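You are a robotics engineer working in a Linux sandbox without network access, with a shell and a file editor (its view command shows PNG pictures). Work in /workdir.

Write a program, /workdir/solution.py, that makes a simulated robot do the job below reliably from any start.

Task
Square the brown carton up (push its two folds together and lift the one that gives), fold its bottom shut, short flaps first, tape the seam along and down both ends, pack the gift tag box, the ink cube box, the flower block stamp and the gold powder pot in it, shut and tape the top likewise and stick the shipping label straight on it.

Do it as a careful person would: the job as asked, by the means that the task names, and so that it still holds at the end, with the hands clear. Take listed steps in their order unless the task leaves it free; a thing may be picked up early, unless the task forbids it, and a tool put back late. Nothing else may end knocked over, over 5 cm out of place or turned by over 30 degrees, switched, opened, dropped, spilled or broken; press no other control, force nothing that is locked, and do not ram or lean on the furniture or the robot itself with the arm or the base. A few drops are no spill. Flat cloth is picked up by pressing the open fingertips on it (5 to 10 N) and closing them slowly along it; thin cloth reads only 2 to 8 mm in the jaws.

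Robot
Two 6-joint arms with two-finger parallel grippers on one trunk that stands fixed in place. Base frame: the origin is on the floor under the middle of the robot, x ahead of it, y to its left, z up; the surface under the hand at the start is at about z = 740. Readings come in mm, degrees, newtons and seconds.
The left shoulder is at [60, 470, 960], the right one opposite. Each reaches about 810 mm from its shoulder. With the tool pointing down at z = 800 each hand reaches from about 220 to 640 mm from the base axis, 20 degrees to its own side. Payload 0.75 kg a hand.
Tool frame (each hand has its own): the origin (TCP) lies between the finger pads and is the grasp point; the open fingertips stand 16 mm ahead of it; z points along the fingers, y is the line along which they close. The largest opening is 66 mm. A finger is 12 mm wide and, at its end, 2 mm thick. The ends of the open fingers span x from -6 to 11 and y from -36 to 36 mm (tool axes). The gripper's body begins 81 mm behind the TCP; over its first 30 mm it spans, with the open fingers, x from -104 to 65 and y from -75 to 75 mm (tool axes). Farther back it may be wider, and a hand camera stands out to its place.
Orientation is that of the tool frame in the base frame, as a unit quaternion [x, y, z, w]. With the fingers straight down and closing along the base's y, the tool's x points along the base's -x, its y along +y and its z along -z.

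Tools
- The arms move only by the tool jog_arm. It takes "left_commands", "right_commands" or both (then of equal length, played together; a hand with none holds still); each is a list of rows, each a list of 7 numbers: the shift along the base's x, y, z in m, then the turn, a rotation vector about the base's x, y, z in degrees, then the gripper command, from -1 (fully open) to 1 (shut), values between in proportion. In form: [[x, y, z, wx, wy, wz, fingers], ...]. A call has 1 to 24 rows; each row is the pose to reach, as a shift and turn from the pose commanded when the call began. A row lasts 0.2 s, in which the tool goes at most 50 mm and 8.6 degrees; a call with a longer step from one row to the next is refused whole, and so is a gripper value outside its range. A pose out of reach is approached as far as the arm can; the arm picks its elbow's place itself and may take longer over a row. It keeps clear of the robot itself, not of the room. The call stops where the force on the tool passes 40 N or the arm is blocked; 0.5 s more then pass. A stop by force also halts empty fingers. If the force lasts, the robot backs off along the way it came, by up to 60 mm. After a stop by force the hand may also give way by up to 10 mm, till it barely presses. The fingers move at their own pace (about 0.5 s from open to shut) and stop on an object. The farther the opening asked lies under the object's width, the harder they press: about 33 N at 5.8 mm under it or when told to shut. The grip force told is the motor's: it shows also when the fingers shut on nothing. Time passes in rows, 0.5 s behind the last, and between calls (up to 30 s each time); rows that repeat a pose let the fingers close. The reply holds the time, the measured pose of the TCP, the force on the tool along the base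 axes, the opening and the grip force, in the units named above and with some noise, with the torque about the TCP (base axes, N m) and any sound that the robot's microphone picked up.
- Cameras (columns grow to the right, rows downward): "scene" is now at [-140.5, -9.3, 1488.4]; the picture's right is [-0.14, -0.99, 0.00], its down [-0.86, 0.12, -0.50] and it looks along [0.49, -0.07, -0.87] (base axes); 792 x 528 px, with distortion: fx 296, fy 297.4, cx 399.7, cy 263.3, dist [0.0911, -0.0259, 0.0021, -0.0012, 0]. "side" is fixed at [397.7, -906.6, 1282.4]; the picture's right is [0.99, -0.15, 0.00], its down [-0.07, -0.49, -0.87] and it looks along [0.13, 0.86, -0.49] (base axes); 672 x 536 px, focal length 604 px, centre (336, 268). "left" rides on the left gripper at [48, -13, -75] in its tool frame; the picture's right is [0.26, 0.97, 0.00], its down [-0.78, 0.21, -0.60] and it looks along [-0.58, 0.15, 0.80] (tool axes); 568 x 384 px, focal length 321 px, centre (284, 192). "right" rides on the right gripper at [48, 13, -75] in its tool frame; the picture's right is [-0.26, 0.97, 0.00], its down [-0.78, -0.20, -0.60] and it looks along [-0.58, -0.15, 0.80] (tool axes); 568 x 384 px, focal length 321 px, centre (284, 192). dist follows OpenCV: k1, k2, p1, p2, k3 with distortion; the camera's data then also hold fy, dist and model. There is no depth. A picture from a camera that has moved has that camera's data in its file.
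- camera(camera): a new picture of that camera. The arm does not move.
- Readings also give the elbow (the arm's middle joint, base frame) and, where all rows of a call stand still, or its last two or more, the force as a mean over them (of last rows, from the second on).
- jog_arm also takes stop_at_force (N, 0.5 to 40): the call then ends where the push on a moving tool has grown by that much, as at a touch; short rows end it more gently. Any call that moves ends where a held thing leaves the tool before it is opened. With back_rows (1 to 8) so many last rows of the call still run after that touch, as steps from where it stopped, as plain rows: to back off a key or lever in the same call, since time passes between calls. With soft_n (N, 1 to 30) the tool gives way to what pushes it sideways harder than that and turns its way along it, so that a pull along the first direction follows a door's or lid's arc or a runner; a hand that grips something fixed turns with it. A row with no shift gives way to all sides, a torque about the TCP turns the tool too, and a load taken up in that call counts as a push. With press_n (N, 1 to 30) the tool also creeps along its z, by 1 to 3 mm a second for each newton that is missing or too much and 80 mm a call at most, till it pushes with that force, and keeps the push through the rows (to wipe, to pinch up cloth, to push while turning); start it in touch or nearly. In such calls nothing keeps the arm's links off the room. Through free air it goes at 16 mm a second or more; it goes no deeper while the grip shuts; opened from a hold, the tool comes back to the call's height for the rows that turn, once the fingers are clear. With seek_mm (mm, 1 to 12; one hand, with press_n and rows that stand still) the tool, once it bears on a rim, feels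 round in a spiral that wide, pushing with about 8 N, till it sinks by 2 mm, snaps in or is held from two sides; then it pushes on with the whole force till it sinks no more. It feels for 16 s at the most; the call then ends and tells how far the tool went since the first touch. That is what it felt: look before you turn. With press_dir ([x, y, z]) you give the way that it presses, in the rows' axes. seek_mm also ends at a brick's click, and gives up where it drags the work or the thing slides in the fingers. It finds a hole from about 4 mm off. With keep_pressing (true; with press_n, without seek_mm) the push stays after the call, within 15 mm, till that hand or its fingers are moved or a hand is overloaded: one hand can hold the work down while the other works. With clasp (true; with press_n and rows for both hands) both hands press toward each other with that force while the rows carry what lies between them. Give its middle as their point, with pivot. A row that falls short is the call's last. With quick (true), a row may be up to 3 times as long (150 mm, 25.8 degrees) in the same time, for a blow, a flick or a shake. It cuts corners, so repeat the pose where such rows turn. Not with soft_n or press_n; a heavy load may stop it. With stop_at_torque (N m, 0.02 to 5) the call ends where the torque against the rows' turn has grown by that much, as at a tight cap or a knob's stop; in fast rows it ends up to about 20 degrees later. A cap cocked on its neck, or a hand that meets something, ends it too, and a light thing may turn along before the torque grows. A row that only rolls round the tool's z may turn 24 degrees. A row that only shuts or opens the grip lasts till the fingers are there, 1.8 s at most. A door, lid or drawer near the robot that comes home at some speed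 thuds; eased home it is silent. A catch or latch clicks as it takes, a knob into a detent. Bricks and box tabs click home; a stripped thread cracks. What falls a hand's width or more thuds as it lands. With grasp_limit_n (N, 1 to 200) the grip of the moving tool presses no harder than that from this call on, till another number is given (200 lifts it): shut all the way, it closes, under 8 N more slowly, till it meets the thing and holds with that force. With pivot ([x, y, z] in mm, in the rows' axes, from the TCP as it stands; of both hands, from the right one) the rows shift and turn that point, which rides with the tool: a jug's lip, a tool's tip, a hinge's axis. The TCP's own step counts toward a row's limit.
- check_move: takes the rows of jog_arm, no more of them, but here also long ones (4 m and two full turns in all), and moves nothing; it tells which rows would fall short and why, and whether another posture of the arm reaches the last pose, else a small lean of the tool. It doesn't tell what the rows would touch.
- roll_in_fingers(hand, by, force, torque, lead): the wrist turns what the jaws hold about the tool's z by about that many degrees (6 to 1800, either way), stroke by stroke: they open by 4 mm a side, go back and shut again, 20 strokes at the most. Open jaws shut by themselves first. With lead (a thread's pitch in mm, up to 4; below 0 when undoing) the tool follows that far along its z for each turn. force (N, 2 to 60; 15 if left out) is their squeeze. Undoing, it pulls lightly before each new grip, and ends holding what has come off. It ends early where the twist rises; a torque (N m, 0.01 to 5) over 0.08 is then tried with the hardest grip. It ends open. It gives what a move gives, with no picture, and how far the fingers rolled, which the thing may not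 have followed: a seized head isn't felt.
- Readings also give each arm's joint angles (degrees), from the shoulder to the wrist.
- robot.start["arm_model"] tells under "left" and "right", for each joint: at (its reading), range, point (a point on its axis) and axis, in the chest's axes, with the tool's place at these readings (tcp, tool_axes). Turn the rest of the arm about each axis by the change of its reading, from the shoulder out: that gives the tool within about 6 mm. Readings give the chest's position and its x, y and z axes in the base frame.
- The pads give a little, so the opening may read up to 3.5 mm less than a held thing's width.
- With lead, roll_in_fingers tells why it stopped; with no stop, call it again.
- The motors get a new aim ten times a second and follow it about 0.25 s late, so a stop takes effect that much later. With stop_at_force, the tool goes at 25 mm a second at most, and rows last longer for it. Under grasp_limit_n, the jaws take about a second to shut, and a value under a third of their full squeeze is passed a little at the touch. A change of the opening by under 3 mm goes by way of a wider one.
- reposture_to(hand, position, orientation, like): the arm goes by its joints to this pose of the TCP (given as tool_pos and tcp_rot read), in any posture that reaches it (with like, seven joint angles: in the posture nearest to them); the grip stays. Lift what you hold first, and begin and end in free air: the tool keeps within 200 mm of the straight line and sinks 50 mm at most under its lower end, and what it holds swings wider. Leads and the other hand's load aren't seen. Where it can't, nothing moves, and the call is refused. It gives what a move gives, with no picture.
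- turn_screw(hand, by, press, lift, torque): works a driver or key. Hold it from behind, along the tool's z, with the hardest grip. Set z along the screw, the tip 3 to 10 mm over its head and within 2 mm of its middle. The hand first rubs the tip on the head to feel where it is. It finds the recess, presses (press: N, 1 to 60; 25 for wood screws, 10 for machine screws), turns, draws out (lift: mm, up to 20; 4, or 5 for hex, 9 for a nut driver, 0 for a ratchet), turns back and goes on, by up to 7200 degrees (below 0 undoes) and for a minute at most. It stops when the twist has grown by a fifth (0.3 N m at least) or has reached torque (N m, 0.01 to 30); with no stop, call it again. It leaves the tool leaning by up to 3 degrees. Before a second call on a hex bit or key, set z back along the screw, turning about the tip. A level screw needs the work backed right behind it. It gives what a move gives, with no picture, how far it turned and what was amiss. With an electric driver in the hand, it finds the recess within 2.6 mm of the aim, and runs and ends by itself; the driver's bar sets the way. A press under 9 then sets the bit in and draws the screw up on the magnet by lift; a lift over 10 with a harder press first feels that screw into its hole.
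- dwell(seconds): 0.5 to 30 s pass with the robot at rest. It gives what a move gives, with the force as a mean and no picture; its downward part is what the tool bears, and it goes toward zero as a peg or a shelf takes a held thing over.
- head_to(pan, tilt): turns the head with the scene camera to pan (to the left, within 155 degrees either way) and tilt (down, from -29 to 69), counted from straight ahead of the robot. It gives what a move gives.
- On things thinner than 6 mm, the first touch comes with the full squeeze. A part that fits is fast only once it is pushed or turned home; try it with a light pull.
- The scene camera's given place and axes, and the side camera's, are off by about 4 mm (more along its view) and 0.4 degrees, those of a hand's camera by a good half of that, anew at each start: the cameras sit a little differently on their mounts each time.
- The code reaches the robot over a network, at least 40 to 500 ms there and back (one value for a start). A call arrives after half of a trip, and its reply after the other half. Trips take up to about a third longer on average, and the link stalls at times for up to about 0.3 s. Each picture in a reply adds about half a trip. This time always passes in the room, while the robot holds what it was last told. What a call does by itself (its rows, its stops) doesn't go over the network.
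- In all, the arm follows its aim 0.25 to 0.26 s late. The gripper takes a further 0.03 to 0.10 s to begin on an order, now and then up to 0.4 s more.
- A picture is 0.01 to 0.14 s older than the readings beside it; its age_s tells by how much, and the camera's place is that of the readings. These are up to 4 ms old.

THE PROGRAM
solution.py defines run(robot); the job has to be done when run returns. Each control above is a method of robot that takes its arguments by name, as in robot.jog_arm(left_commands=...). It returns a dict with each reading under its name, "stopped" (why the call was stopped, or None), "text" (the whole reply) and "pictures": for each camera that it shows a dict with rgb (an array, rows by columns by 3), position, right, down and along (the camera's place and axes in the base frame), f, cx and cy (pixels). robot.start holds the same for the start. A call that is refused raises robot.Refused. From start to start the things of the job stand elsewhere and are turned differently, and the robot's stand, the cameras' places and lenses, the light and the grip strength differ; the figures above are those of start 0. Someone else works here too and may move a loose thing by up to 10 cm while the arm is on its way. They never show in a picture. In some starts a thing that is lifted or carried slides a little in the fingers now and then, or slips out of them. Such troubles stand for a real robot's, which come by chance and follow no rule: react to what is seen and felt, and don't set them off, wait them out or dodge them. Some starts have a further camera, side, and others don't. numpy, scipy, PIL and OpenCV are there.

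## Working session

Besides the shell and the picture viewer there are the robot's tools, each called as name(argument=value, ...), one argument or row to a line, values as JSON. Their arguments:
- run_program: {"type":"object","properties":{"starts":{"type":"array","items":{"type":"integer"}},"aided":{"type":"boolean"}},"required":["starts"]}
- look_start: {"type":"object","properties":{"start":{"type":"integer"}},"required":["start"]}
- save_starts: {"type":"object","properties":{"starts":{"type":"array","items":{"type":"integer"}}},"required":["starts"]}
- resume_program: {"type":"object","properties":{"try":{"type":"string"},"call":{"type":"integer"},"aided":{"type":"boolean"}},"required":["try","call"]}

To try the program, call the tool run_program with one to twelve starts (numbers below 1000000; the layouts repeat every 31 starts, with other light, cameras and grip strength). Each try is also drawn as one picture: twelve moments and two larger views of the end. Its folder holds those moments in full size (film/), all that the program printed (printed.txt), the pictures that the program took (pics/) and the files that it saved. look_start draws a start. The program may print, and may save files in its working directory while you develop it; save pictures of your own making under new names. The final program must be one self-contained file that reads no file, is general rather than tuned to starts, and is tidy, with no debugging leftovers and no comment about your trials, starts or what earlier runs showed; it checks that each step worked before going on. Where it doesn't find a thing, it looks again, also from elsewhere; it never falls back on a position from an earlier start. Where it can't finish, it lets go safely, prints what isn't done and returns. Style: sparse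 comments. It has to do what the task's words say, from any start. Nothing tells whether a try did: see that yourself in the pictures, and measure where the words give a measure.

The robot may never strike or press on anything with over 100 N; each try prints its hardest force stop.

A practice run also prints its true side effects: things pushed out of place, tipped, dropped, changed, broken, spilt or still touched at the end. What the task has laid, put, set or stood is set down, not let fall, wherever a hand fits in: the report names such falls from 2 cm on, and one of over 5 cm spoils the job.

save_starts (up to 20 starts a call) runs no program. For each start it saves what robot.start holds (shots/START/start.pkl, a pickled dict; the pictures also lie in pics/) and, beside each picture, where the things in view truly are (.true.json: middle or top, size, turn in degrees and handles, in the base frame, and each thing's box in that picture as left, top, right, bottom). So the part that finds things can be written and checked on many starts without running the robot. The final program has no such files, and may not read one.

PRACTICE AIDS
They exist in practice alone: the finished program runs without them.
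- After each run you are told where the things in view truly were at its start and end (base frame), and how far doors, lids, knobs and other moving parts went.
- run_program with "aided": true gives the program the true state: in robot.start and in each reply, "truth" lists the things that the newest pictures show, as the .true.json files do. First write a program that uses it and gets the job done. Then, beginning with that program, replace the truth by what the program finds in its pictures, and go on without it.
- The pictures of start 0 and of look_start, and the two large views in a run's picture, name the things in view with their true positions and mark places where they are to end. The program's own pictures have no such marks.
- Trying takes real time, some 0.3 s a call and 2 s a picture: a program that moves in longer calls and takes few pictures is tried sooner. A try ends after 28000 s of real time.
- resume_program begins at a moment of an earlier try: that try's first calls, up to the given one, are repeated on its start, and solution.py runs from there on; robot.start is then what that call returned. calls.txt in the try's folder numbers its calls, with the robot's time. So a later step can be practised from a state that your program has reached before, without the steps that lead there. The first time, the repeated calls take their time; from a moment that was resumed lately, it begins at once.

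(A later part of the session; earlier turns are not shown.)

View /workdir/v/a.png

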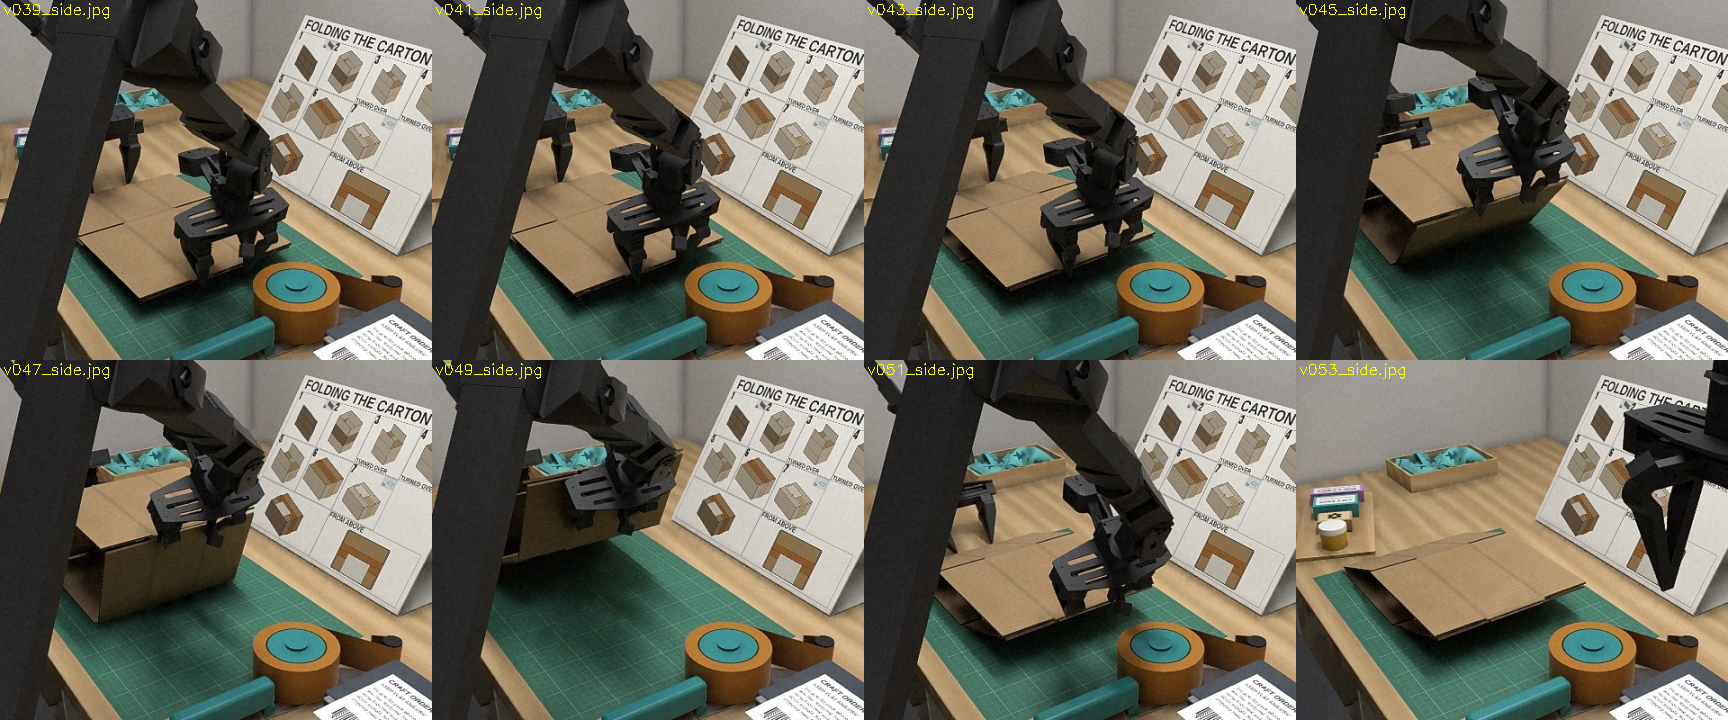

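```bash
cd /workdir && ls -la . src dev && wc -l src/*.py dev/*.py && cat src/a_core.py
```

```text
.:
total 84
drwxr-xr-x  9 agent agent  4096 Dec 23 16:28 .
drwxr-xr-x 22 root  root   4096 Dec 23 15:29 ..
-rw-r--r--  1 agent agent   675 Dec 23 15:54 build.py
drwxr-xr-x  2 agent agent  4096 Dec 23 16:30 dev
-rwxr-xr-x  1 agent agent   327 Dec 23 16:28 last.sh
-rw-r--r--  1 agent agent  1043 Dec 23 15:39 mont.py
drwxr-xr-x  2 agent agent  4096 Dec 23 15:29 pics
drwxr-xr-x 10 agent agent  4096 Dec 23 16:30 runs
drwxr-xr-x 33 agent agent  4096 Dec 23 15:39 shots
-rw-r--r--  1 agent agent 34778 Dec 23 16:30 solution.py
drwxr-xr-x  2 agent agent  4096 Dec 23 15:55 src
drwxr-xr-x  3 agent agent  4096 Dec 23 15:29 start0
drwxr-xr-x  2 agent agent  4096 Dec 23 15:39 v

dev:
total 580
drwxr-xr-x 2 agent agent   4096 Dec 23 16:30 .
drwxr-xr-x 9 agent agent   4096 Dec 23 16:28 ..
-rw-r--r-- 1 agent agent 451620 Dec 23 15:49 cal1.pkl
-rw-r--r-- 1 agent agent  56874 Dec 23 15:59 cal2.pkl
-rw-r--r-- 1 agent agent   3320 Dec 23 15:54 devtools.py
-rw-r--r-- 1 agent agent   1079 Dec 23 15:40 e1.py
-rw-r--r-- 1 agent agent   1178 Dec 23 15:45 e2.py
-rw-r--r-- 1 agent agent    747 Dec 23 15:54 e3.py
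-rw-r--r-- 1 agent agent    923 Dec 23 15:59 e4.py
-rw-r--r-- 1 agent agent   1129 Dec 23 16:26 e5.py
-rw-r--r-- 1 agent agent   1074 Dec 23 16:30 e6.py
-rw-r--r-- 1 agent agent   1188 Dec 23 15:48 fit1.py
-rw-r--r-- 1 agent agent   1703 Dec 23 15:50 fit2.py
-rw-r--r-- 1 agent agent   1313 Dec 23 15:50 fit3.py
-rw-r--r-- 1 agent agent   2122 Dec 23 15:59 fit4.py
-rw-r--r-- 1 agent agent   1280 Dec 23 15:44 geo.py
-rw-r--r-- 1 agent agent   2208 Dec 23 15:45 kin.py
-rw-r--r-- 1 agent agent   1647 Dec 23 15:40 lib0.py
-rw-r--r-- 1 agent agent   2786 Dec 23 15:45 lib1.py
-rw-r--r-- 1 agent agent   4596 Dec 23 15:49 matfit.py
-rw-r--r-- 1 agent agent    455 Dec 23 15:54 off.py

src:
total 36
drwxr-xr-x 2 agent agent  4096 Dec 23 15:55 .
drwxr-xr-x 9 agent agent  4096 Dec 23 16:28 ..
-rw-r--r-- 1 agent agent 14323 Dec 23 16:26 a_core.py
-rw-r--r-- 1 agent agent 12180 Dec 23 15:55 b_view.py
  397 src/a_core.py
  265 src/b_view.py
   66 dev/devtools.py
   22 dev/e1.py
   25 dev/e2.py
   12 dev/e3.py
   13 dev/e4.py
   19 dev/e5.py
   19 dev/e6.py
   24 dev/fit1.py
   27 dev/fit2.py
   26 dev/fit3.py
   30 dev/fit4.py
   23 dev/geo.py
   40 dev/kin.py
   34 dev/lib0.py
   44 dev/lib1.py
   78 dev/matfit.py
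    8 dev/off.py
 1172 total
import copy

import cv2
import numpy as np
from scipy.spatial.transform import Rotation

TABLE = 740.0
HANDS = ("left", "right")
SIDE = {"left": -1, "right": 1}
OPEN, SHUT = -1.0, 1.0
EX, EY, EZ = np.eye(3)


class Failed(Exception):
    """A step could not be done."""


# ---------------------------------------------------------------- geometry

def vec(*v):
    return np.array(v, float)


def unit(v):
    return np.asarray(v, float) / np.linalg.norm(v)


def wrap(a, period=360.0):
    return (a + period / 2) % period - period / 2


def cos(a):
    return np.cos(np.radians(a))


def sin(a):
    return np.sin(np.radians(a))


def heading(v):
    return np.degrees(np.arctan2(v[1], v[0]))


def rx(a):
    c, s = cos(a), sin(a)
    return np.array([[1, 0, 0], [0, c, -s], [0, s, c]])


def ry(a):
    c, s = cos(a), sin(a)
    return np.array([[c, 0, s], [0, 1, 0], [-s, 0, c]])


def rz(a):
    c, s = cos(a), sin(a)
    return np.array([[c, -s, 0], [s, c, 0], [0, 0, 1]])


def turn(v):
    return cv2.Rodrigues(np.radians(np.asarray(v, float)))[0]


def turn_of(R):
    return Rotation.from_matrix(R).as_rotvec(degrees=True)


def frame(z, y):
    """Tool axes with the fingers along z, closing as nearly as possible along y."""
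    z = unit(z)
    y = unit(np.asarray(y, float) - z * np.dot(y, z))
    return np.column_stack([np.cross(y, z), y, z])


FLANGE = np.array([[0, 0, 1.0], [0, 1, 0], [-1, 0, 0]])


def aim(yaw, pitch=90.0, roll=0.0):
    """Tool axes that point towards yaw and down by pitch; at roll 0 the jaws close level."""
    return rz(yaw) @ ry(pitch) @ rx(roll) @ FLANGE


class Pose:
    """A rigid frame."""

    def __init__(self, p, R):
        self.p, self.R = np.asarray(p, float), np.asarray(R, float)

    def __call__(self, *local):
        return np.asarray(local[0] if len(local) == 1 else local, float) @ self.R.T + self.p

    def __matmul__(self, other):
        return Pose(self(other.p), self.R @ other.R)

    def __add__(self, shift):
        return Pose(self.p + shift, self.R)

    def __sub__(self, shift):
        return Pose(self.p - shift, self.R)

    def inv(self):
        return Pose(-self.p @ self.R, self.R.T)

    def local(self, P):
        return (np.asarray(P, float) - self.p) @ self.R

    def ahead(self, d):
        return Pose(self.p + self.R[:, 2] * d, self.R)

    def turned(self, R, about):
        return Pose(about + R @ (self.p - about), R @ self.R)

    def towards(self, other, t):
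        return Pose(self.p + (other.p - self.p) * t, turn(turn_of(other.R @ self.R.T) * t) @ self.R)

    def apart(self, other):
        return np.linalg.norm(other.p - self.p), np.linalg.norm(turn_of(other.R @ self.R.T))

    @property
    def yaw(self):
        return heading(self.R[:, 0])


def gauss_newton(residual, x, steps=6, robust=None, h=1e-3):
    """Least squares; robust gives a Cauchy scale per residual. Returns x, residuals, covariance."""
    x = np.array(x, float)
    for step in range(steps):
        e = residual(x)
        J = np.stack([(residual(x + d * h) - e) / h for d in np.eye(len(x))], 1)
        w = np.ones(len(e)) if robust is None else 1 / (1 + (e / (robust * (3 if step < steps // 3 else 1))) ** 2)
        H = J.T @ (J * w[:, None]) + 1e-9 * np.eye(len(x))
        x -= np.linalg.solve(H, J.T @ (w * e))
    return x, residual(x), np.linalg.inv(H)


# ---------------------------------------------------------------- arms

SHOULDER = {"left": vec(60, 470, 960), "right": vec(60, -470, 960)}
UPPER_ARM, FOREARM, HAND = vec(59.55, 0, 300), 300.0, 200.0
Q_LOW, Q_HIGH = vec(-175, -104, 2, -175, -105, -175), vec(175, 70, 178, 175, 126, 175)
SAG = vec(0, 0.16, 0.09, 0.2, 0.4, 0.5)
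FLEX = vec(0, 0, 0.02, 0.2, 0.1, 0.1)
FRICTION = vec(0.13, 0.52, 0.5, 0.2, 0.22, 0.3)
LOAD_FRICTION = vec(0, 0.076, 0, 0, 0, 0)


def chain(hand, q):
    """The tool's pose, the joints' axes and a point on each axis."""
    s, base = SIDE[hand], SHOULDER[hand]
    R0 = rz(s * q[0])
    elbow = base + R0 @ ry(q[1]) @ UPPER_ARM
    R2 = R0 @ ry(q[1] + q[2] - 90)
    wrist = elbow + R2[:, 0] * FOREARM
    R3 = R2 @ rx(s * q[3])
    R4 = R3 @ ry(q[4])
    axes = np.array([s * EZ, R0[:, 1], R0[:, 1], s * R2[:, 0], R3[:, 1], s * R4[:, 0]])
    points = np.array([base, base, elbow, wrist, wrist, wrist])
    return Pose(wrist + R4[:, 0] * HAND, R4 @ rx(s * q[5]) @ FLANGE), axes, points


def forward(hand, q):
    return chain(hand, q)[0]


def postures(hand, pose):
    """Both joint solutions for a pose (wrist bent down, bent up); none if it is too far."""
    s = SIDE[hand]
    w = pose.p - pose.R[:, 2] * HAND - SHOULDER[hand]
    upper, offset = np.linalg.norm(UPPER_ARM), np.degrees(np.arctan2(UPPER_ARM[0], UPPER_ARM[2]))
    c = (w @ w - upper ** 2 - FOREARM ** 2) / (2 * upper * FOREARM)
    if abs(c) > 1:
        return []
    bend = np.degrees(np.arccos(c))
    q1 = heading([w[2], np.hypot(w[0], w[1])]) - heading([upper + FOREARM * c, FOREARM * sin(bend)]) - offset
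    q2 = bend + offset
    M = (rz(heading(w)) @ ry(q1 + q2 - 90)).T @ pose.R @ FLANGE.T
    q3, q5 = heading([-M[2, 0], M[1, 0]]), heading([M[0, 2], M[0, 1]])
    q4 = np.degrees(np.arccos(np.clip(M[0, 0], -1, 1)))
    return [vec(s * heading(w), q1, q2, s * wrap(q3 + k), q4 * (-1 if k else 1), s * wrap(q5 + k)) for k in (0, 180)]


def room(q):
    """Degrees left to the nearest joint limit."""
    return min((q - Q_LOW).min(), (Q_HIGH - q).min())


def inverse(hand, pose, near=None):
    found = postures(hand, pose)
    if near is None:
        found = found[:1]
    if not found:
        return None
    q = found[0] if near is None else min(found, key=lambda q: np.abs(q - near).sum())
    return q if room(q) > 0 else None


def weight_torque(hand, q, load=None):
    """Gravity's torque on each joint; load is (kg, point in the tool frame)."""
    tool, axes, points = chain(hand, q)
    base, elbow, wrist = points[0], points[2], points[3]
    masses = [(0.8, (base + 2 * elbow) / 3, 2), (0.4, 0.6 * elbow + 0.4 * wrist, 3),
              (0.4, 0.2 * elbow + 0.8 * wrist, 4), (0.9, tool(0, 0, -110), 6), (0.15, tool(-80, 0, -100), 6)]
    if load:
        masses.append((load[0], tool(load[1]), 6))
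    torque = np.zeros(6)
    for kg, place, joints in masses:
        d = place - points[:joints]
        torque[:joints] += kg * 0.00981 * (d[:, 0] * axes[:joints, 1] - d[:, 1] * axes[:joints, 0])
    return torque


class Arm:
    """One arm's calibration, and the commands that make up for its sag and friction."""

    def __init__(self, hand, reading):
        self.hand = hand
        self.offset = np.zeros(6)
        self.mount = Pose(np.zeros(3), np.eye(3))
        self.load = None
        self.grip = OPEN
        self.way = np.zeros(6)
        self.trim = np.zeros(6)
        self.update(reading)
        self.command = self.read
        self.goal = self.q

    def update(self, reading):
        h = self.hand
        self.read = Pose(reading[h + "_tool_pos"], Rotation.from_quat(reading[h + "_tcp_rot"]).as_matrix())
        coarse = np.array(reading[h + "_joint angles"], float)[[0, 1, 3, 4, 5, 6]]
        self.q_read = coarse
        self.width = reading[h + "_gripper_width"]
        self.force = np.array(reading[h + "_contact_force"], float)

    @property
    def q(self):
        return self.q_read + self.offset + FLEX * weight_torque(self.hand, self.q_read, self.load)

    @property
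    def pose(self):
        """Where the tool truly is."""
        fine = forward(self.hand, self.q_read).inv() @ self.read
        return forward(self.hand, self.q) @ fine

    @property
    def target(self):
        """Where the tool was last meant to go."""
        return forward(self.hand, self.goal)

    def motor_angles(self, q, way):
        g = weight_torque(self.hand, q, self.load)
        return q - self.offset - (SAG + FLEX) * g + way * (FRICTION + LOAD_FRICTION * np.abs(g)) + self.trim

    def plan(self, qs):
        """The command poses and friction directions for a run of true joint angles."""
        way, before, out = self.way, self.goal, []
        for q in qs:
            way = np.clip(way + (q - before) / 0.08, -1, 1)
            out.append((forward(self.hand, self.motor_angles(q, way)), way))
            before = q
        return out


class Rig:
    """The robot in true coordinates."""

    def __init__(self, robot):
        self.robot = robot
        self.arms = {h: Arm(h, robot.start) for h in HANDS}
        self.head = Pose(np.zeros(3), np.eye(3))
        self.mat = None

    def __getitem__(self, hand):
        return self.arms[hand]

    def call(self, name, **args):
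        reply = getattr(self.robot, name)(**args)
        if "left_tool_pos" in reply:
            for arm in self.arms.values():
                arm.update(reply)
        return reply

    def look(self, name):
        view = View(self.call("camera", camera=name)["pictures"][name])
        view.name = name
        if name == "scene":
            view.pose = view.pose @ self.head
        else:
            arm = self[name]
            view.on_tool = arm.read.inv() @ view.pose
            view.pose = arm.pose @ view.on_tool @ arm.mount
        return view

    def move(self, *stops, speed=25.0, spin=6.0, hold=1, by_joints=False, **options):
        """Straight moves through stops, each {hand: pose or (pose, grip)}; mm and degrees a row."""
        hands = [h for h in HANDS if any(h in stop for stop in stops)]
        qs = {h: [self[h].goal] for h in hands}
        grips = {h: [self[h].grip] for h in hands}
        for stop in stops:
            legs, rows = {}, 1
            for h in hands:
                pose, grip = stop[h] if isinstance(stop.get(h), tuple) else (stop.get(h), None)
                start = forward(h, qs[h][-1])
                legs[h] = (start, qs[h][-1], pose or start, grips[h][-1] if grip is None else grip)
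                far, angle = start.apart(legs[h][2])
                rows = max(rows, far / speed, angle / spin)
                if by_joints:
                    rows = max(rows, np.abs(self.solve(h, legs[h][2], qs[h][-1]) - qs[h][-1]).max() / spin)
            rows = int(np.ceil(rows - 1e-3))
            for h, (start, q0, end, grip) in legs.items():
                for t in np.arange(1, rows + 1) / rows:
                    if by_joints:
                        qs[h].append(q0 + (self.solve(h, end, q0) - q0) * t)
                    else:
                        qs[h].append(self.solve(h, start.towards(end, t), qs[h][-1]))
                    grips[h].append(grip)
        return self.play({h: list(zip(qs[h][1:], grips[h][1:])) for h in hands}, hold, **options)

    @staticmethod
    def solve(hand, pose, near):
        q = inverse(hand, pose, near)
        if q is None:
            raise Failed(f"the {hand} arm does not reach {np.round(pose.p)}")
        return q

    def play(self, tracks, hold, **options):
        """Sends rows of (true joint angles, grip). Returns why the robot stopped, if it did."""
        plans = {h: self[h].plan([q for q, _ in track]) for h, track in tracks.items()}
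        rows, before = [], {h: self[h].command for h in tracks}
        for i in range(len(next(iter(tracks.values())))):
            steps = [before[h].apart(plans[h][i][0]) for h in tracks]
            parts = int(max(max(far / 49, angle / 8.4) for far, angle in steps)) + 1
            for t in np.arange(1, parts + 1) / parts:
                rows.append({h: (before[h].towards(plans[h][i][0], t), plans[h][i][1], *tracks[h][i]) for h in tracks})
            before = {h: plans[h][i][0] for h in tracks}
        rows += rows[-1:] * hold
        while rows:
            count = 0
            while count < min(24, len(rows)) and all(self[h].command.apart(rows[count][h][0])[1] < 170 for h in tracks):
                count += 1
            batch, rows = rows[:count], rows[count:]
            commands = {}
            for h in tracks:
                origin = self[h].command
                commands[h + "_commands"] = [
                    [*map(float, (row[h][0].p - origin.p) / 1000), *map(float, turn_of(row[h][0].R @ origin.R.T)),
                     float(row[h][3])] for row in batch]
            reply = self.call("jog_arm", **commands, **options)
            for h in tracks:
                arm = self[h]
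                arm.command, arm.way, arm.goal, arm.grip = batch[-1][h]
            if reply["stopped"]:
                for h in tracks:
                    arm = self[h]
                    arm.command, arm.goal, arm.way = arm.read, arm.q, np.zeros(6)
                return reply["stopped"]
        return None

    def go(self, hand, *poses, grip=None, **options):
        return self.move(*[{hand: (pose, grip)} for pose in poses], **options)

    def jaws(self, hand, grip, rows=3, **options):
        return self.move({hand: (None, grip)}, hold=rows, **options)

    def settle(self, *hands, within=2.0, tries=2):
        """In free air, takes out what is left between where the hands are and where they should be."""
        for _ in range(tries):
            off = [h for h in hands if self[h].pose.apart(self[h].target)[0] > within]
            if not off:
                break
            for h in off:
                arm = self[h]
                error = arm.goal - arm.q
                back = (error * arm.way < 0) & (np.abs(error) > 0.15)
                arm.trim = np.clip(arm.trim + 0.7 * error, -2.5, 2.5)
                arm.way = np.where(back, 0.7 * np.sign(error), arm.way)
            self.play({h: [(self[h].goal, self[h].grip)] for h in off}, 1)

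    def swing(self, hand, pose, near=None):
        """Goes by the joints, in free air."""
        arm = self[hand]
        q = self.solve(hand, pose, near)
        arm.trim = np.zeros(6)
        way = np.clip(q - arm.q, -1, 1)
        motors = arm.motor_angles(q, way)
        command = forward(hand, motors)
        reply = self.call("reposture_to", hand=hand, position=list(map(float, command.p)),
                          orientation=list(map(float, Rotation.from_matrix(command.R).as_quat())),
                          like=list(map(float, np.insert(motors, 2, 0))))
        arm.command, arm.goal, arm.way = command, q, way
        return reply["stopped"]


def opening(mm):
    """The gripper command for an opening."""
    return float(np.clip(1 - mm / 33.0, -1, 1))
```

```bash
cd /workdir && cat src/b_view.py && cat dev/devtools.py build.py last.sh dev/off.py mont.py && cat dev/e6.py
```

```text
# ---------------------------------------------------------------- pictures

class View:
    """A picture with its camera."""

    def __init__(self, picture):
        self.rgb = np.asarray(picture["rgb"])
        u, _, v = np.linalg.svd(np.column_stack([picture["right"], picture["down"], picture["along"]]))
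        self.pose = Pose(picture["position"], u @ v)
        self.focal = vec(picture["f"], picture.get("fy", picture["f"]))
        self.centre = vec(picture["cx"], picture["cy"]) - 0.5
        self.lens = np.array(picture.get("dist", np.zeros(5)), float)
        self.smooth = cv2.GaussianBlur(self.rgb.astype(np.float32), (0, 0), 0.7)
        r, g, _ = cv2.split(self.smooth)
        self.green = (g - r) / (g + r + 12)

    def project(self, P):
        q = self.pose.local(P)
        depth = np.maximum(q[..., 2], 1e-3)
        x, y = np.clip(q[..., 0] / depth, -1.8, 1.8), np.clip(q[..., 1] / depth, -1.8, 1.8)
        k1, k2, p1, p2, k3 = self.lens
        r = x * x + y * y
        gain = 1 + r * (k1 + r * (k2 + r * k3))
        bent = [x * gain + 2 * p1 * x * y + p2 * (r + 2 * x * x), y * gain + p1 * (r + 2 * y * y) + 2 * p2 * x * y]
        return np.stack(bent, -1) * self.focal + self.centre

    def local_rays(self, uv):
        uv = np.asarray(uv, float)
        if not uv.size:
            return np.zeros((0, 3))
        flat = cv2.undistortPoints(((uv - self.centre) / self.focal).reshape(-1, 1, 2), np.eye(3), self.lens)
        return np.concatenate([flat.reshape(uv.shape), np.ones(uv.shape[:-1] + (1,))], -1)

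    def hit(self, uv, z):
        """Where the pixels' rays meet the height z."""
        d = self.local_rays(uv) @ self.pose.R.T
        return self.pose.p + d * ((z - self.pose.p[2]) / d[..., 2])[..., None]

    def sample(self, image, P):
        """The image's values at a 2-D array of points; NaN outside."""
        uv = self.project(P).astype(np.float32)
        return cv2.remap(image, uv[..., 0], uv[..., 1], cv2.INTER_LINEAR, borderValue=(np.nan,) * 3)


def grid(plane, xs, ys):
    X, Y = np.meshgrid(xs, ys, indexing="ij")
    return plane(np.stack([X, Y, np.zeros_like(X)], -1))


def blobs(mask, least):
    """The pixel lists (row, column) of the mask's regions, largest first."""
    count, labels, stats, _ = cv2.connectedComponentsWithStats(mask.astype(np.uint8), connectivity=4)
    order = sorted(range(1, count), key=lambda i: -stats[i, cv2.CC_STAT_AREA])
    return [np.argwhere(labels == i) for i in order if stats[i, cv2.CC_STAT_AREA] >= least]


def disc(size):
    return cv2.getStructuringElement(cv2.MORPH_ELLIPSE, (size, size))


# ---------------------------------------------------------------- calibration on the cutting mat

MAT = vec(180, 220)


def mat_marks(kind):
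    """Points on the mat's rim or grid lines, and the lines' normals."""
    points, normals = [], []
    for axis in (0, 1):
        across, along = np.eye(3)[axis], np.eye(3)[1 - axis]
        if kind == "rim":
            places, step = (-MAT[axis], MAT[axis]), 4.0
        else:
            pitch = 50 if kind == "heavy" else 10
            places, step = [c for c in range(10 - int(MAT[axis]), int(MAT[axis]), 10) if c % pitch == 0], 10.0
        for c in places:
            for t in np.arange(15 - MAT[1 - axis], MAT[1 - axis] - 14, step):
                points.append(across * c + along * t)
                normals.append(across * (np.sign(c) if kind == "rim" else 1))
    return np.array(points), np.array(normals)


MAT_MARKS = {kind: mat_marks(kind) for kind in ("rim", "heavy", "thin")}


def find_marks(view, kind, reach):
    """With the view's pose in the mat's frame: rays to the marks found, their lines and pixels per mm."""
    P, N = MAT_MARKS[kind]
    uv = view.project(P)
    seen = (view.pose.local(P)[:, 2] > 30) & (uv > -40).all(1) & (uv < np.add(view.rgb.shape[1::-1], 40)).all(1)
    if not seen.any():
        return np.zeros((0, 3)), np.zeros((0, 3)), np.zeros((0, 3)), np.zeros(0)
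    P, N = P[seen], N[seen]
    T = np.cross(N, EZ)
    half, step = max(3, round(3 * view.pose.p[2] / view.focal[0])), 0.5 if reach > 5 else 0.25
    t, k = np.arange(-reach - half, reach + half + 0.01, step), int(half / step)
    X = P[:, None] + N[:, None] * t[None, :, None]
    green = view.sample(view.green, X)
    if kind == "rim":
        total = np.cumsum(np.clip(np.nan_to_num(green) / 0.1, -1, 1), 1)
        score = (2 * total[:, k:-k] - total[:, :-2 * k] - total[:, 2 * k:]) / (2 * k)
        found = score.max(1) > 0.55
        slope = np.nan_to_num(np.gradient(view.sample(view.smooth[..., 0] - view.smooth[..., 1], X), axis=1))
        weight = np.clip(slope[:, k:-k], 0, None) ** 2
    else:
        light = np.log(1 + sum(view.sample(view.smooth[..., 1], X + T[:, None] * s) for s in (-2.5, 0, 2.5)))
        score = np.nan_to_num(light[:, k:-k] - np.maximum(light[:, :-2 * k], light[:, 2 * k:]), nan=-1)
        score[~((green[:, :-2 * k] > 0.06) & (green[:, 2 * k:] > 0.06))] = -1
        found = score.max(1) > (0.12 if kind == "heavy" else 0.035)
        weight = np.clip(score - 0.5 * score.max(1, keepdims=True), 0, None)
    weight = weight * (np.abs(np.arange(score.shape[1]) - score.argmax(1)[:, None]) <= 0.7 * k)
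    Q = P + N * ((weight * t[k:-k]).sum(1) / (weight.sum(1) + 1e-9))[:, None]
    uv = view.project(Q)
    a, b = view.project(Q + T) - uv, view.project(Q + N) - uv
    scale = np.abs(a[:, 0] * b[:, 1] - a[:, 1] * b[:, 0]) / (np.linalg.norm(a, axis=1) + 1e-9)
    if kind == "thin":
        found &= scale > 0.6
    return view.local_rays(uv[found]), P[found], N[found], scale[found]


def mark_errors(camera, marks):
    rays, P, N, scale = marks
    d = rays @ camera.R.T
    return ((camera.p - d * (camera.p[2] / d[:, 2])[:, None] - P) * N).sum(1) * scale


def nudge(x):
    return Pose(x[:3], turn(x[3:6]))


def register(view, mat, stages):
    """Aligns a picture with the mat, coarse to fine. Returns the marks and the camera in the mat's frame."""
    view = copy.copy(view)
    view.pose = start = mat.inv() @ view.pose
    x = np.zeros(6)
    for kinds, tolerance, (mm, degrees) in stages:
        marks = [np.concatenate(part) for part in zip(*[find_marks(view, *kind) for kind in kinds])]
        if len(marks[0]) < 30:
            return None
        x, e, _ = gauss_newton(lambda x: np.r_[mark_errors(start @ nudge(x), marks), x[:3] / mm, x[3:] / degrees],
                               x, 8, np.r_[np.full(len(marks[0]), tolerance), np.full(6, 1e3)])
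        view.pose = start @ nudge(x)
    good = np.abs(e[:-6]) < 0.6
    if good.sum() < 100 or np.median(np.abs(e[:-6])) > 0.25:
        return None
    return [part[good] for part in marks], view.pose


SCENE_STAGES = [([("rim", 25)], 3, (1, 0.2)), ([("rim", 10)], 1, (2, 0.3)), ([("rim", 5)], 0.5, (8, 0.8))]
HAND_STAGES = [([("rim", 35)], 4, (0.7, 0.2)), ([("rim", 12)], 1.5, (0.7, 0.2)),
               ([("rim", 8), ("heavy", 8)], 1.5, (10, 3)), ([("rim", 5), ("heavy", 5)], 1.5, (10, 3)),
               ([("rim", 3), ("thin", 3)], 0.5, (30, 10)), ([("rim", 3), ("thin", 2)], 0.5, (30, 10))]


def find_mat(view):
    """The mat's frame: the place where a green rectangle of its size has the best rim."""
    xs, ys = np.arange(100, 850, 4.0), np.arange(-500, 600, 4.0)
    green = np.clip(np.nan_to_num(view.sample(view.green, grid(Pose(EZ * TABLE, np.eye(3)), xs, ys))) / 0.1, -1, 1)
    X, Y = np.meshgrid(np.arange(-260, 261, 4.0), np.arange(-280, 281, 4.0), indexing="ij")
    best = (0, None)
    for yaw in np.arange(-12, 12.1, 1.5):
        out = np.maximum(np.abs(X * cos(yaw) + Y * sin(yaw)) - MAT[0], np.abs(Y * cos(yaw) - X * sin(yaw)) - MAT[1])
        kernel = (-np.sign(out) * (np.abs(out) < 16)).astype(np.float32)
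        score = cv2.filter2D(green, -1, kernel / np.abs(kernel).sum(), borderType=cv2.BORDER_CONSTANT)
        i, j = np.unravel_index(score.argmax(), score.shape)
        if score[i, j] > best[0]:
            best = (score[i, j], Pose((xs[i], ys[j], TABLE), rz(yaw)))
    return best[1] if best[0] > 0.4 else None


class Calibration:
    """Joint offsets, camera mounts and the mat's place, fitted to all pictures of the mat at once."""

    SPREAD = np.r_[10, 10, 1.5, np.tile(np.r_[[1.5] * 6, [2.0] * 3, [0.25] * 3], 2), 3, 3, 5, [0.4] * 3]

    def __init__(self, rig, scene, mat):
        self.rig, self.scene, self.mat = rig, scene.pose, mat
        self.shots, self.x = [], np.zeros(len(self.SPREAD))

    def add(self, view):
        found = register(view, self.rig.mat, SCENE_STAGES if view.name == "scene" else HAND_STAGES)
        if found is None:
            return False
        marks, camera = found
        _, _, covariance = gauss_newton(lambda x: mark_errors(camera @ nudge(x), marks) / 0.5, np.zeros(6), 1)
        floor = np.diag(np.r_[[0.3] * 3, [0.08] * 3] ** 2) * (0.05 if view.name == "scene" else 1)
        shot = {"name": view.name, "camera": camera, "weight": np.linalg.cholesky(np.linalg.inv(covariance + floor)).T}
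        if view.name != "scene":
            arm = self.rig[view.name]
            shot["q"] = arm.q - arm.offset
            shot["on_tool"] = forward(view.name, arm.q_read).inv() @ arm.read @ view.on_tool
        self.shots.append(shot)
        self.fit()
        return True

    def unpack(self, x):
        arms = {h: (x[3 + 12 * i:9 + 12 * i], nudge(x[9 + 12 * i:])) for i, h in enumerate(HANDS)}
        return Pose(self.mat.p + vec(x[0], x[1], 0), rz(x[2]) @ self.mat.R), arms, nudge(x[27:])

    def errors(self, x):
        mat, arms, head = self.unpack(x)
        out = []
        for shot in self.shots:
            name = shot["name"]
            if name == "scene":
                camera = self.scene @ head
            else:
                camera = forward(name, shot["q"] + arms[name][0]) @ shot["on_tool"] @ arms[name][1]
            miss = (mat @ shot["camera"]).inv() @ camera
            out.append(shot["weight"] @ np.r_[miss.p, np.degrees(cv2.Rodrigues(miss.R)[0].ravel())])
        return np.array(out)

    def fit(self):
        robust = np.r_[np.full(6 * len(self.shots), 3.0), np.full(len(self.x), 1e3)]
        self.x = gauss_newton(lambda x: np.r_[self.errors(x).ravel(), x / self.SPREAD], self.x, 3, robust)[0]
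        self.rig.mat, arms, self.rig.head = self.unpack(self.x)
        for h in HANDS:
            self.rig[h].offset, self.rig[h].mount = arms[h]

    def count(self, name):
        fits = np.linalg.norm(self.errors(self.x), axis=1) < 8
        return sum(ok and shot["name"] == name for ok, shot in zip(fits, self.shots))


def rest_pose(hand):
    return Pose((330, -SIDE[hand] * 520, 1060), aim(0))


def survey_pose(hand, spot, yaw, pitch, roll, distance):
    """The tool pose whose camera sees spot between the fingers; angles as for the right hand."""
    s = SIDE[hand]
    R = aim(s * yaw, pitch, s * roll)
    return Pose(spot - R @ (unit([-0.4, -0.1 * s, 0.9]) * distance + vec(48, 13 * s, -75)), R)


SURVEY = [((-130, -170), 20, 95, 0, 330), ((-130, -170), 50, 80, 100, 300), ((130, -170), 30, 80, -90, 310),
          ((-110, 150), 65, 55, 150, 330), ((130, -170), 80, 30, 160, 300), ((-130, -170), 100, 55, 80, 280),
          ((-130, -170), 0, 60, -110, 290), ((130, 150), 45, 60, 0, 380), ((130, -170), 40, 75, 20, 300),
          ((-130, -170), 60, 60, -150, 300)]


def calibrate(rig):
    rig.move({h: rest_pose(h) for h in HANDS}, speed=45)
    for pan, tilt in ((2, 50), (-10, 45), (15, 55)):
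        rig.call("head_to", pan=pan, tilt=tilt)
        scene = rig.look("scene")
        rig.mat = find_mat(scene)
        if rig.mat is not None:
            fit = Calibration(rig, scene, rig.mat)
            if fit.add(scene):
                break
    else:
        raise Failed("the cutting mat was not found")
    for hand in HANDS:
        for (x, y), *angles in SURVEY:
            pose = survey_pose(hand, rig.mat(x, SIDE[hand] * y, 0), *angles)
            if fit.count(hand) < 6 and inverse(hand, pose) is not None:
                rig.swing(hand, pose)
                fit.add(rig.look(hand))
        rig.swing(hand, rest_pose(hand))
        if fit.count(hand) < 3:
            raise Failed(f"the {hand} arm could not be calibrated")
    return fit


# ---- development only
import pickle, json, time, base64, traceback
np.set_printoptions(precision=1, suppress=True, linewidth=170)
_T0 = time.time()
class DEV: calls=0; t=0; truth={}; n=0; robot=None
def log(*a):
    with open('log.txt', 'a') as f: print(f'[{DEV.calls} {DEV.t:.0f}s]', *a, file=f)
_call = Rig.call
def _dcall(self, name, **args):
    try: r = _call(self, name, **args)
    except Exception as e:
        log('REFUSED', name, e); raise
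    if name != 'check_move': DEV.calls += 1
    DEV.t = r.get('t', DEV.t)
    if r.get('truth') is not None: DEV.truth = {t['name'].replace('brown carton ', ''): t for t in r['truth']}
    if name != 'camera':
        for l in r['text'].split('\n'):
            k = l.split(':')[0]
            if not (k.startswith(('left_', 'right_', 'chest', 'head pan')) or k == 't' or 'joints allow' in k): log('  text:', l[:260])
    return r
Rig.call = _dcall
_look = Rig.look
def _dlook(self, name):
    v = _look(self, name); w = copy.copy(v); del w.smooth, w.green
    d = dict(w.__dict__); d['pose'] = (v.pose.p, v.pose.R); d.pop('on_tool', None); d['truth'] = DEV.truth
    d['arms'] = {h: (self[h].pose.p, self[h].pose.R, self[h].width, self[h].q) for h in HANDS}
    if self.mat is not None: d['mat'] = (self.mat.p, self.mat.R)
    pickle.dump(d, open(f'v{DEV.calls:03d}_{name}.pkl', 'wb')); cv2.imwrite(f'v{DEV.calls:03d}_{name}.jpg', v.rgb[:, :, ::-1], [1, 92])
    return v
Rig.look = _dlook
def side(rig):
    try: p = rig.call('camera', camera='side')['pictures']['side']
    except Exception: return
    cv2.imwrite(f'v{DEV.calls:03d}_side.jpg', p['rgb'][:, :, ::-1], [1, 92])
def st(rig, h):
    a = rig[h]; return f"{h[0]} p{a.pose.p} err{a.pose.p-a.target.p} {turn_of(a.pose.R@a.target.R.T)} F{a.force} w{a.width}"
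def tr(*names):
    out = []
    for n, t in DEV.truth.items():
        if names and not any(k in n for k in names): continue
        out.append(f"{n}={t['now']:.0f}" if 'now' in t else f"{n}@{t.get('centre', t.get('top'))} y{t.get('yaw')} t{t.get('tilt')}")
    return '; '.join(out)
def enc(o):
    if isinstance(o, np.ndarray): return {'__a': o.tolist()}
    if isinstance(o, (np.floating, np.integer, np.bool_)): return o.item()
    if isinstance(o, dict): return {'__d': [[k, enc(v)] for k, v in o.items()]}
    if isinstance(o, tuple): return {'__t': [enc(v) for v in o]}
    if isinstance(o, list): return [enc(v) for v in o]
    if o is DEV.robot: return {'__r': 0}
    if isinstance(o, View): return None
    if hasattr(o, '__dict__'): return {'__o': type(o).__name__, 'v': enc(o.__dict__)}
    return o
def dec(o):
    if isinstance(o, list): return [dec(v) for v in o]
    if not isinstance(o, dict): return o
    if '__a' in o: return np.array(o['__a'])
    if '__d' in o: return {k: dec(v) for k, v in o['__d']}
    if '__t' in o: return tuple(dec(v) for v in o['__t'])
    if '__r' in o: return DEV.robot
    x = object.__new__(globals()[o['__o']]); x.__dict__.update(dec(o['v'])); return x
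def ckpt(name, state):
    json.dump({'calls': DEV.calls, 't': DEV.t, 'state': enc(state)}, open(f'ck_{name}.json', 'w')); log('CKPT', name, 'real', round(time.time() - _T0))
def restore(robot):
    DEV.robot = robot
    if RESUME is None: return None
    r = json.loads(RESUME); DEV.calls, DEV.t = r['calls'], r['t']; return dec(r['state'])
import sys,glob,json
# build.py exp.py [run ckpt] | final
src=''.join(open(f).read() for f in sorted(glob.glob('/workdir/src/*.py')))
if sys.argv[1]=='final': out=src.rstrip()+'\n'
else:
    res=None
    if len(sys.argv)>2:
        d=glob.glob(f'/workdir/runs/{sys.argv[2]}*')[0]; res=open(f'{d}/ck_{sys.argv[3]}.json').read(); j=json.loads(res)
        print('try',d.split('/')[-1],'call',j['calls'],'t',j['t'],[l.strip() for l in open(d+'/calls.txt') if l.split()[0]==str(j['calls'])])
    out=src+f'RESUME={res!r}\n'+open('/workdir/dev/devtools.py').read()+open(f'/workdir/dev/{sys.argv[1]}.py').read()
compile(out,'s','exec'); open('/workdir/solution.py','w').write(out)
#!/bin/bash
# last.sh [cols scale crop] : log and side montage of newest run
D=$(ls -d /workdir/runs/* | tail -1); echo $D $(date +%T); cut -c1-${W:-260} $D/log.txt; tail -12 $D/printed.txt 2>/dev/null
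F=$(ls $D/v*_${CAM:-side}.jpg 2>/dev/null); [ -n "$F" ] && python3 /workdir/mont.py /workdir/v/a.png ${1:-4} ${2:-0.8} $3 $F
import glob,pickle,sys,json
exec(''.join(open(f).read() for f in sorted(glob.glob('/workdir/src/*.py'))))
np.set_printoptions(precision=1,suppress=True,linewidth=170)
def loadv(f):
    d=pickle.load(open(f,'rb')); v=object.__new__(View); v.__dict__.update(d); v.pose=Pose(*d['pose'])
    v.smooth=cv2.GaussianBlur(v.rgb.astype(np.float32),(0,0),0.7); r,g,_=cv2.split(v.smooth); v.green=(g-r)/(g+r+12)
    if 'mat' in d: v.mat=Pose(*d['mat'])
    return v
import sys,cv2,numpy as np
def mont(files,out,cols,crop=None,scale=1.0,labels=None):
    ims=[]
    for i,f in enumerate(files):
        im=cv2.imread(f) if isinstance(f,str) else f
        if im is None: continue
        if crop: im=im[crop[1]:crop[3],crop[0]:crop[2]]
        im=cv2.resize(im,None,fx=scale,fy=scale,interpolation=cv2.INTER_CUBIC if scale>1 else cv2.INTER_AREA)
        t=labels[i] if labels else (f.split('/')[-1] if isinstance(f,str) else str(i))
        cv2.putText(im,t,(3,14),0,0.5,(0,255,255),1)
        ims.append(im)
    H=max(i.shape[0] for i in ims);W=max(i.shape[1] for i in ims)
    rows=(len(ims)+cols-1)//cols
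    o=np.zeros((H*rows,W*cols,3),np.uint8)
    for k,im in enumerate(ims):
        o[k//cols*H:k//cols*H+im.shape[0],k%cols*W:k%cols*W+im.shape[1]]=im
    cv2.imwrite(out,o)
if __name__=='__main__':
    out,cols,scale=sys.argv[1],int(sys.argv[2]),float(sys.argv[3])
    a=sys.argv[4:];crop=None
    if a[0].count(',')==3: crop=[int(x) for x in a[0].split(',')];a=a[1:]
    mont(a,out,cols,crop,scale)
def tip(p,R): return Pose(vec(*p)-R@vec(2.5,0,16),R)
def shot(rig,*k):
    side(rig); log(tr(*k) if k else tr('left wall','brown'),'|',st(rig,'left')[20:],'|',st(rig,'right')[20:])
def run(robot):
    S=restore(robot); rig=S['rig']
    X=437; yl=234; hy=yl-212
    def arc(a,push,pitch):
        R=aim(90,pitch); c=vec(X,hy-152*cos(a)+push,745+150*sin(a))
        return Pose(c-R@vec(-8,0,6),R)
    rig.go('right',arc(14,16,75),speed=6); shot(rig)
    rig.go('right',arc(16,30,75),speed=5); shot(rig)
    rig.go('right',arc(20,42,72),speed=5); shot(rig)
    rig.move({'right':arc(50,4,60),'left':tip((X,yl,743),aim(-90,55))},speed=12); shot(rig)
    rig.move({'right':arc(70,0,50),'left':tip((X,yl,743),aim(-90,42))},speed=12); shot(rig)
    rig.go('right',arc(88,0,45),speed=12); shot(rig)
    ckpt('sq',S)
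    rig.go('right',arc(70,0,50),arc(50,-5,55),arc(35,-30,55),speed=12); shot(rig)
    rig.move({h:rig[h].target+vec(0,-SIDE[h]*50,80) for h in HANDS},{h:rest_pose(h) for h in HANDS},speed=45); shot(rig,'wall','flap'); rig.look('scene'); log(tr())
    ckpt('free',S)
```

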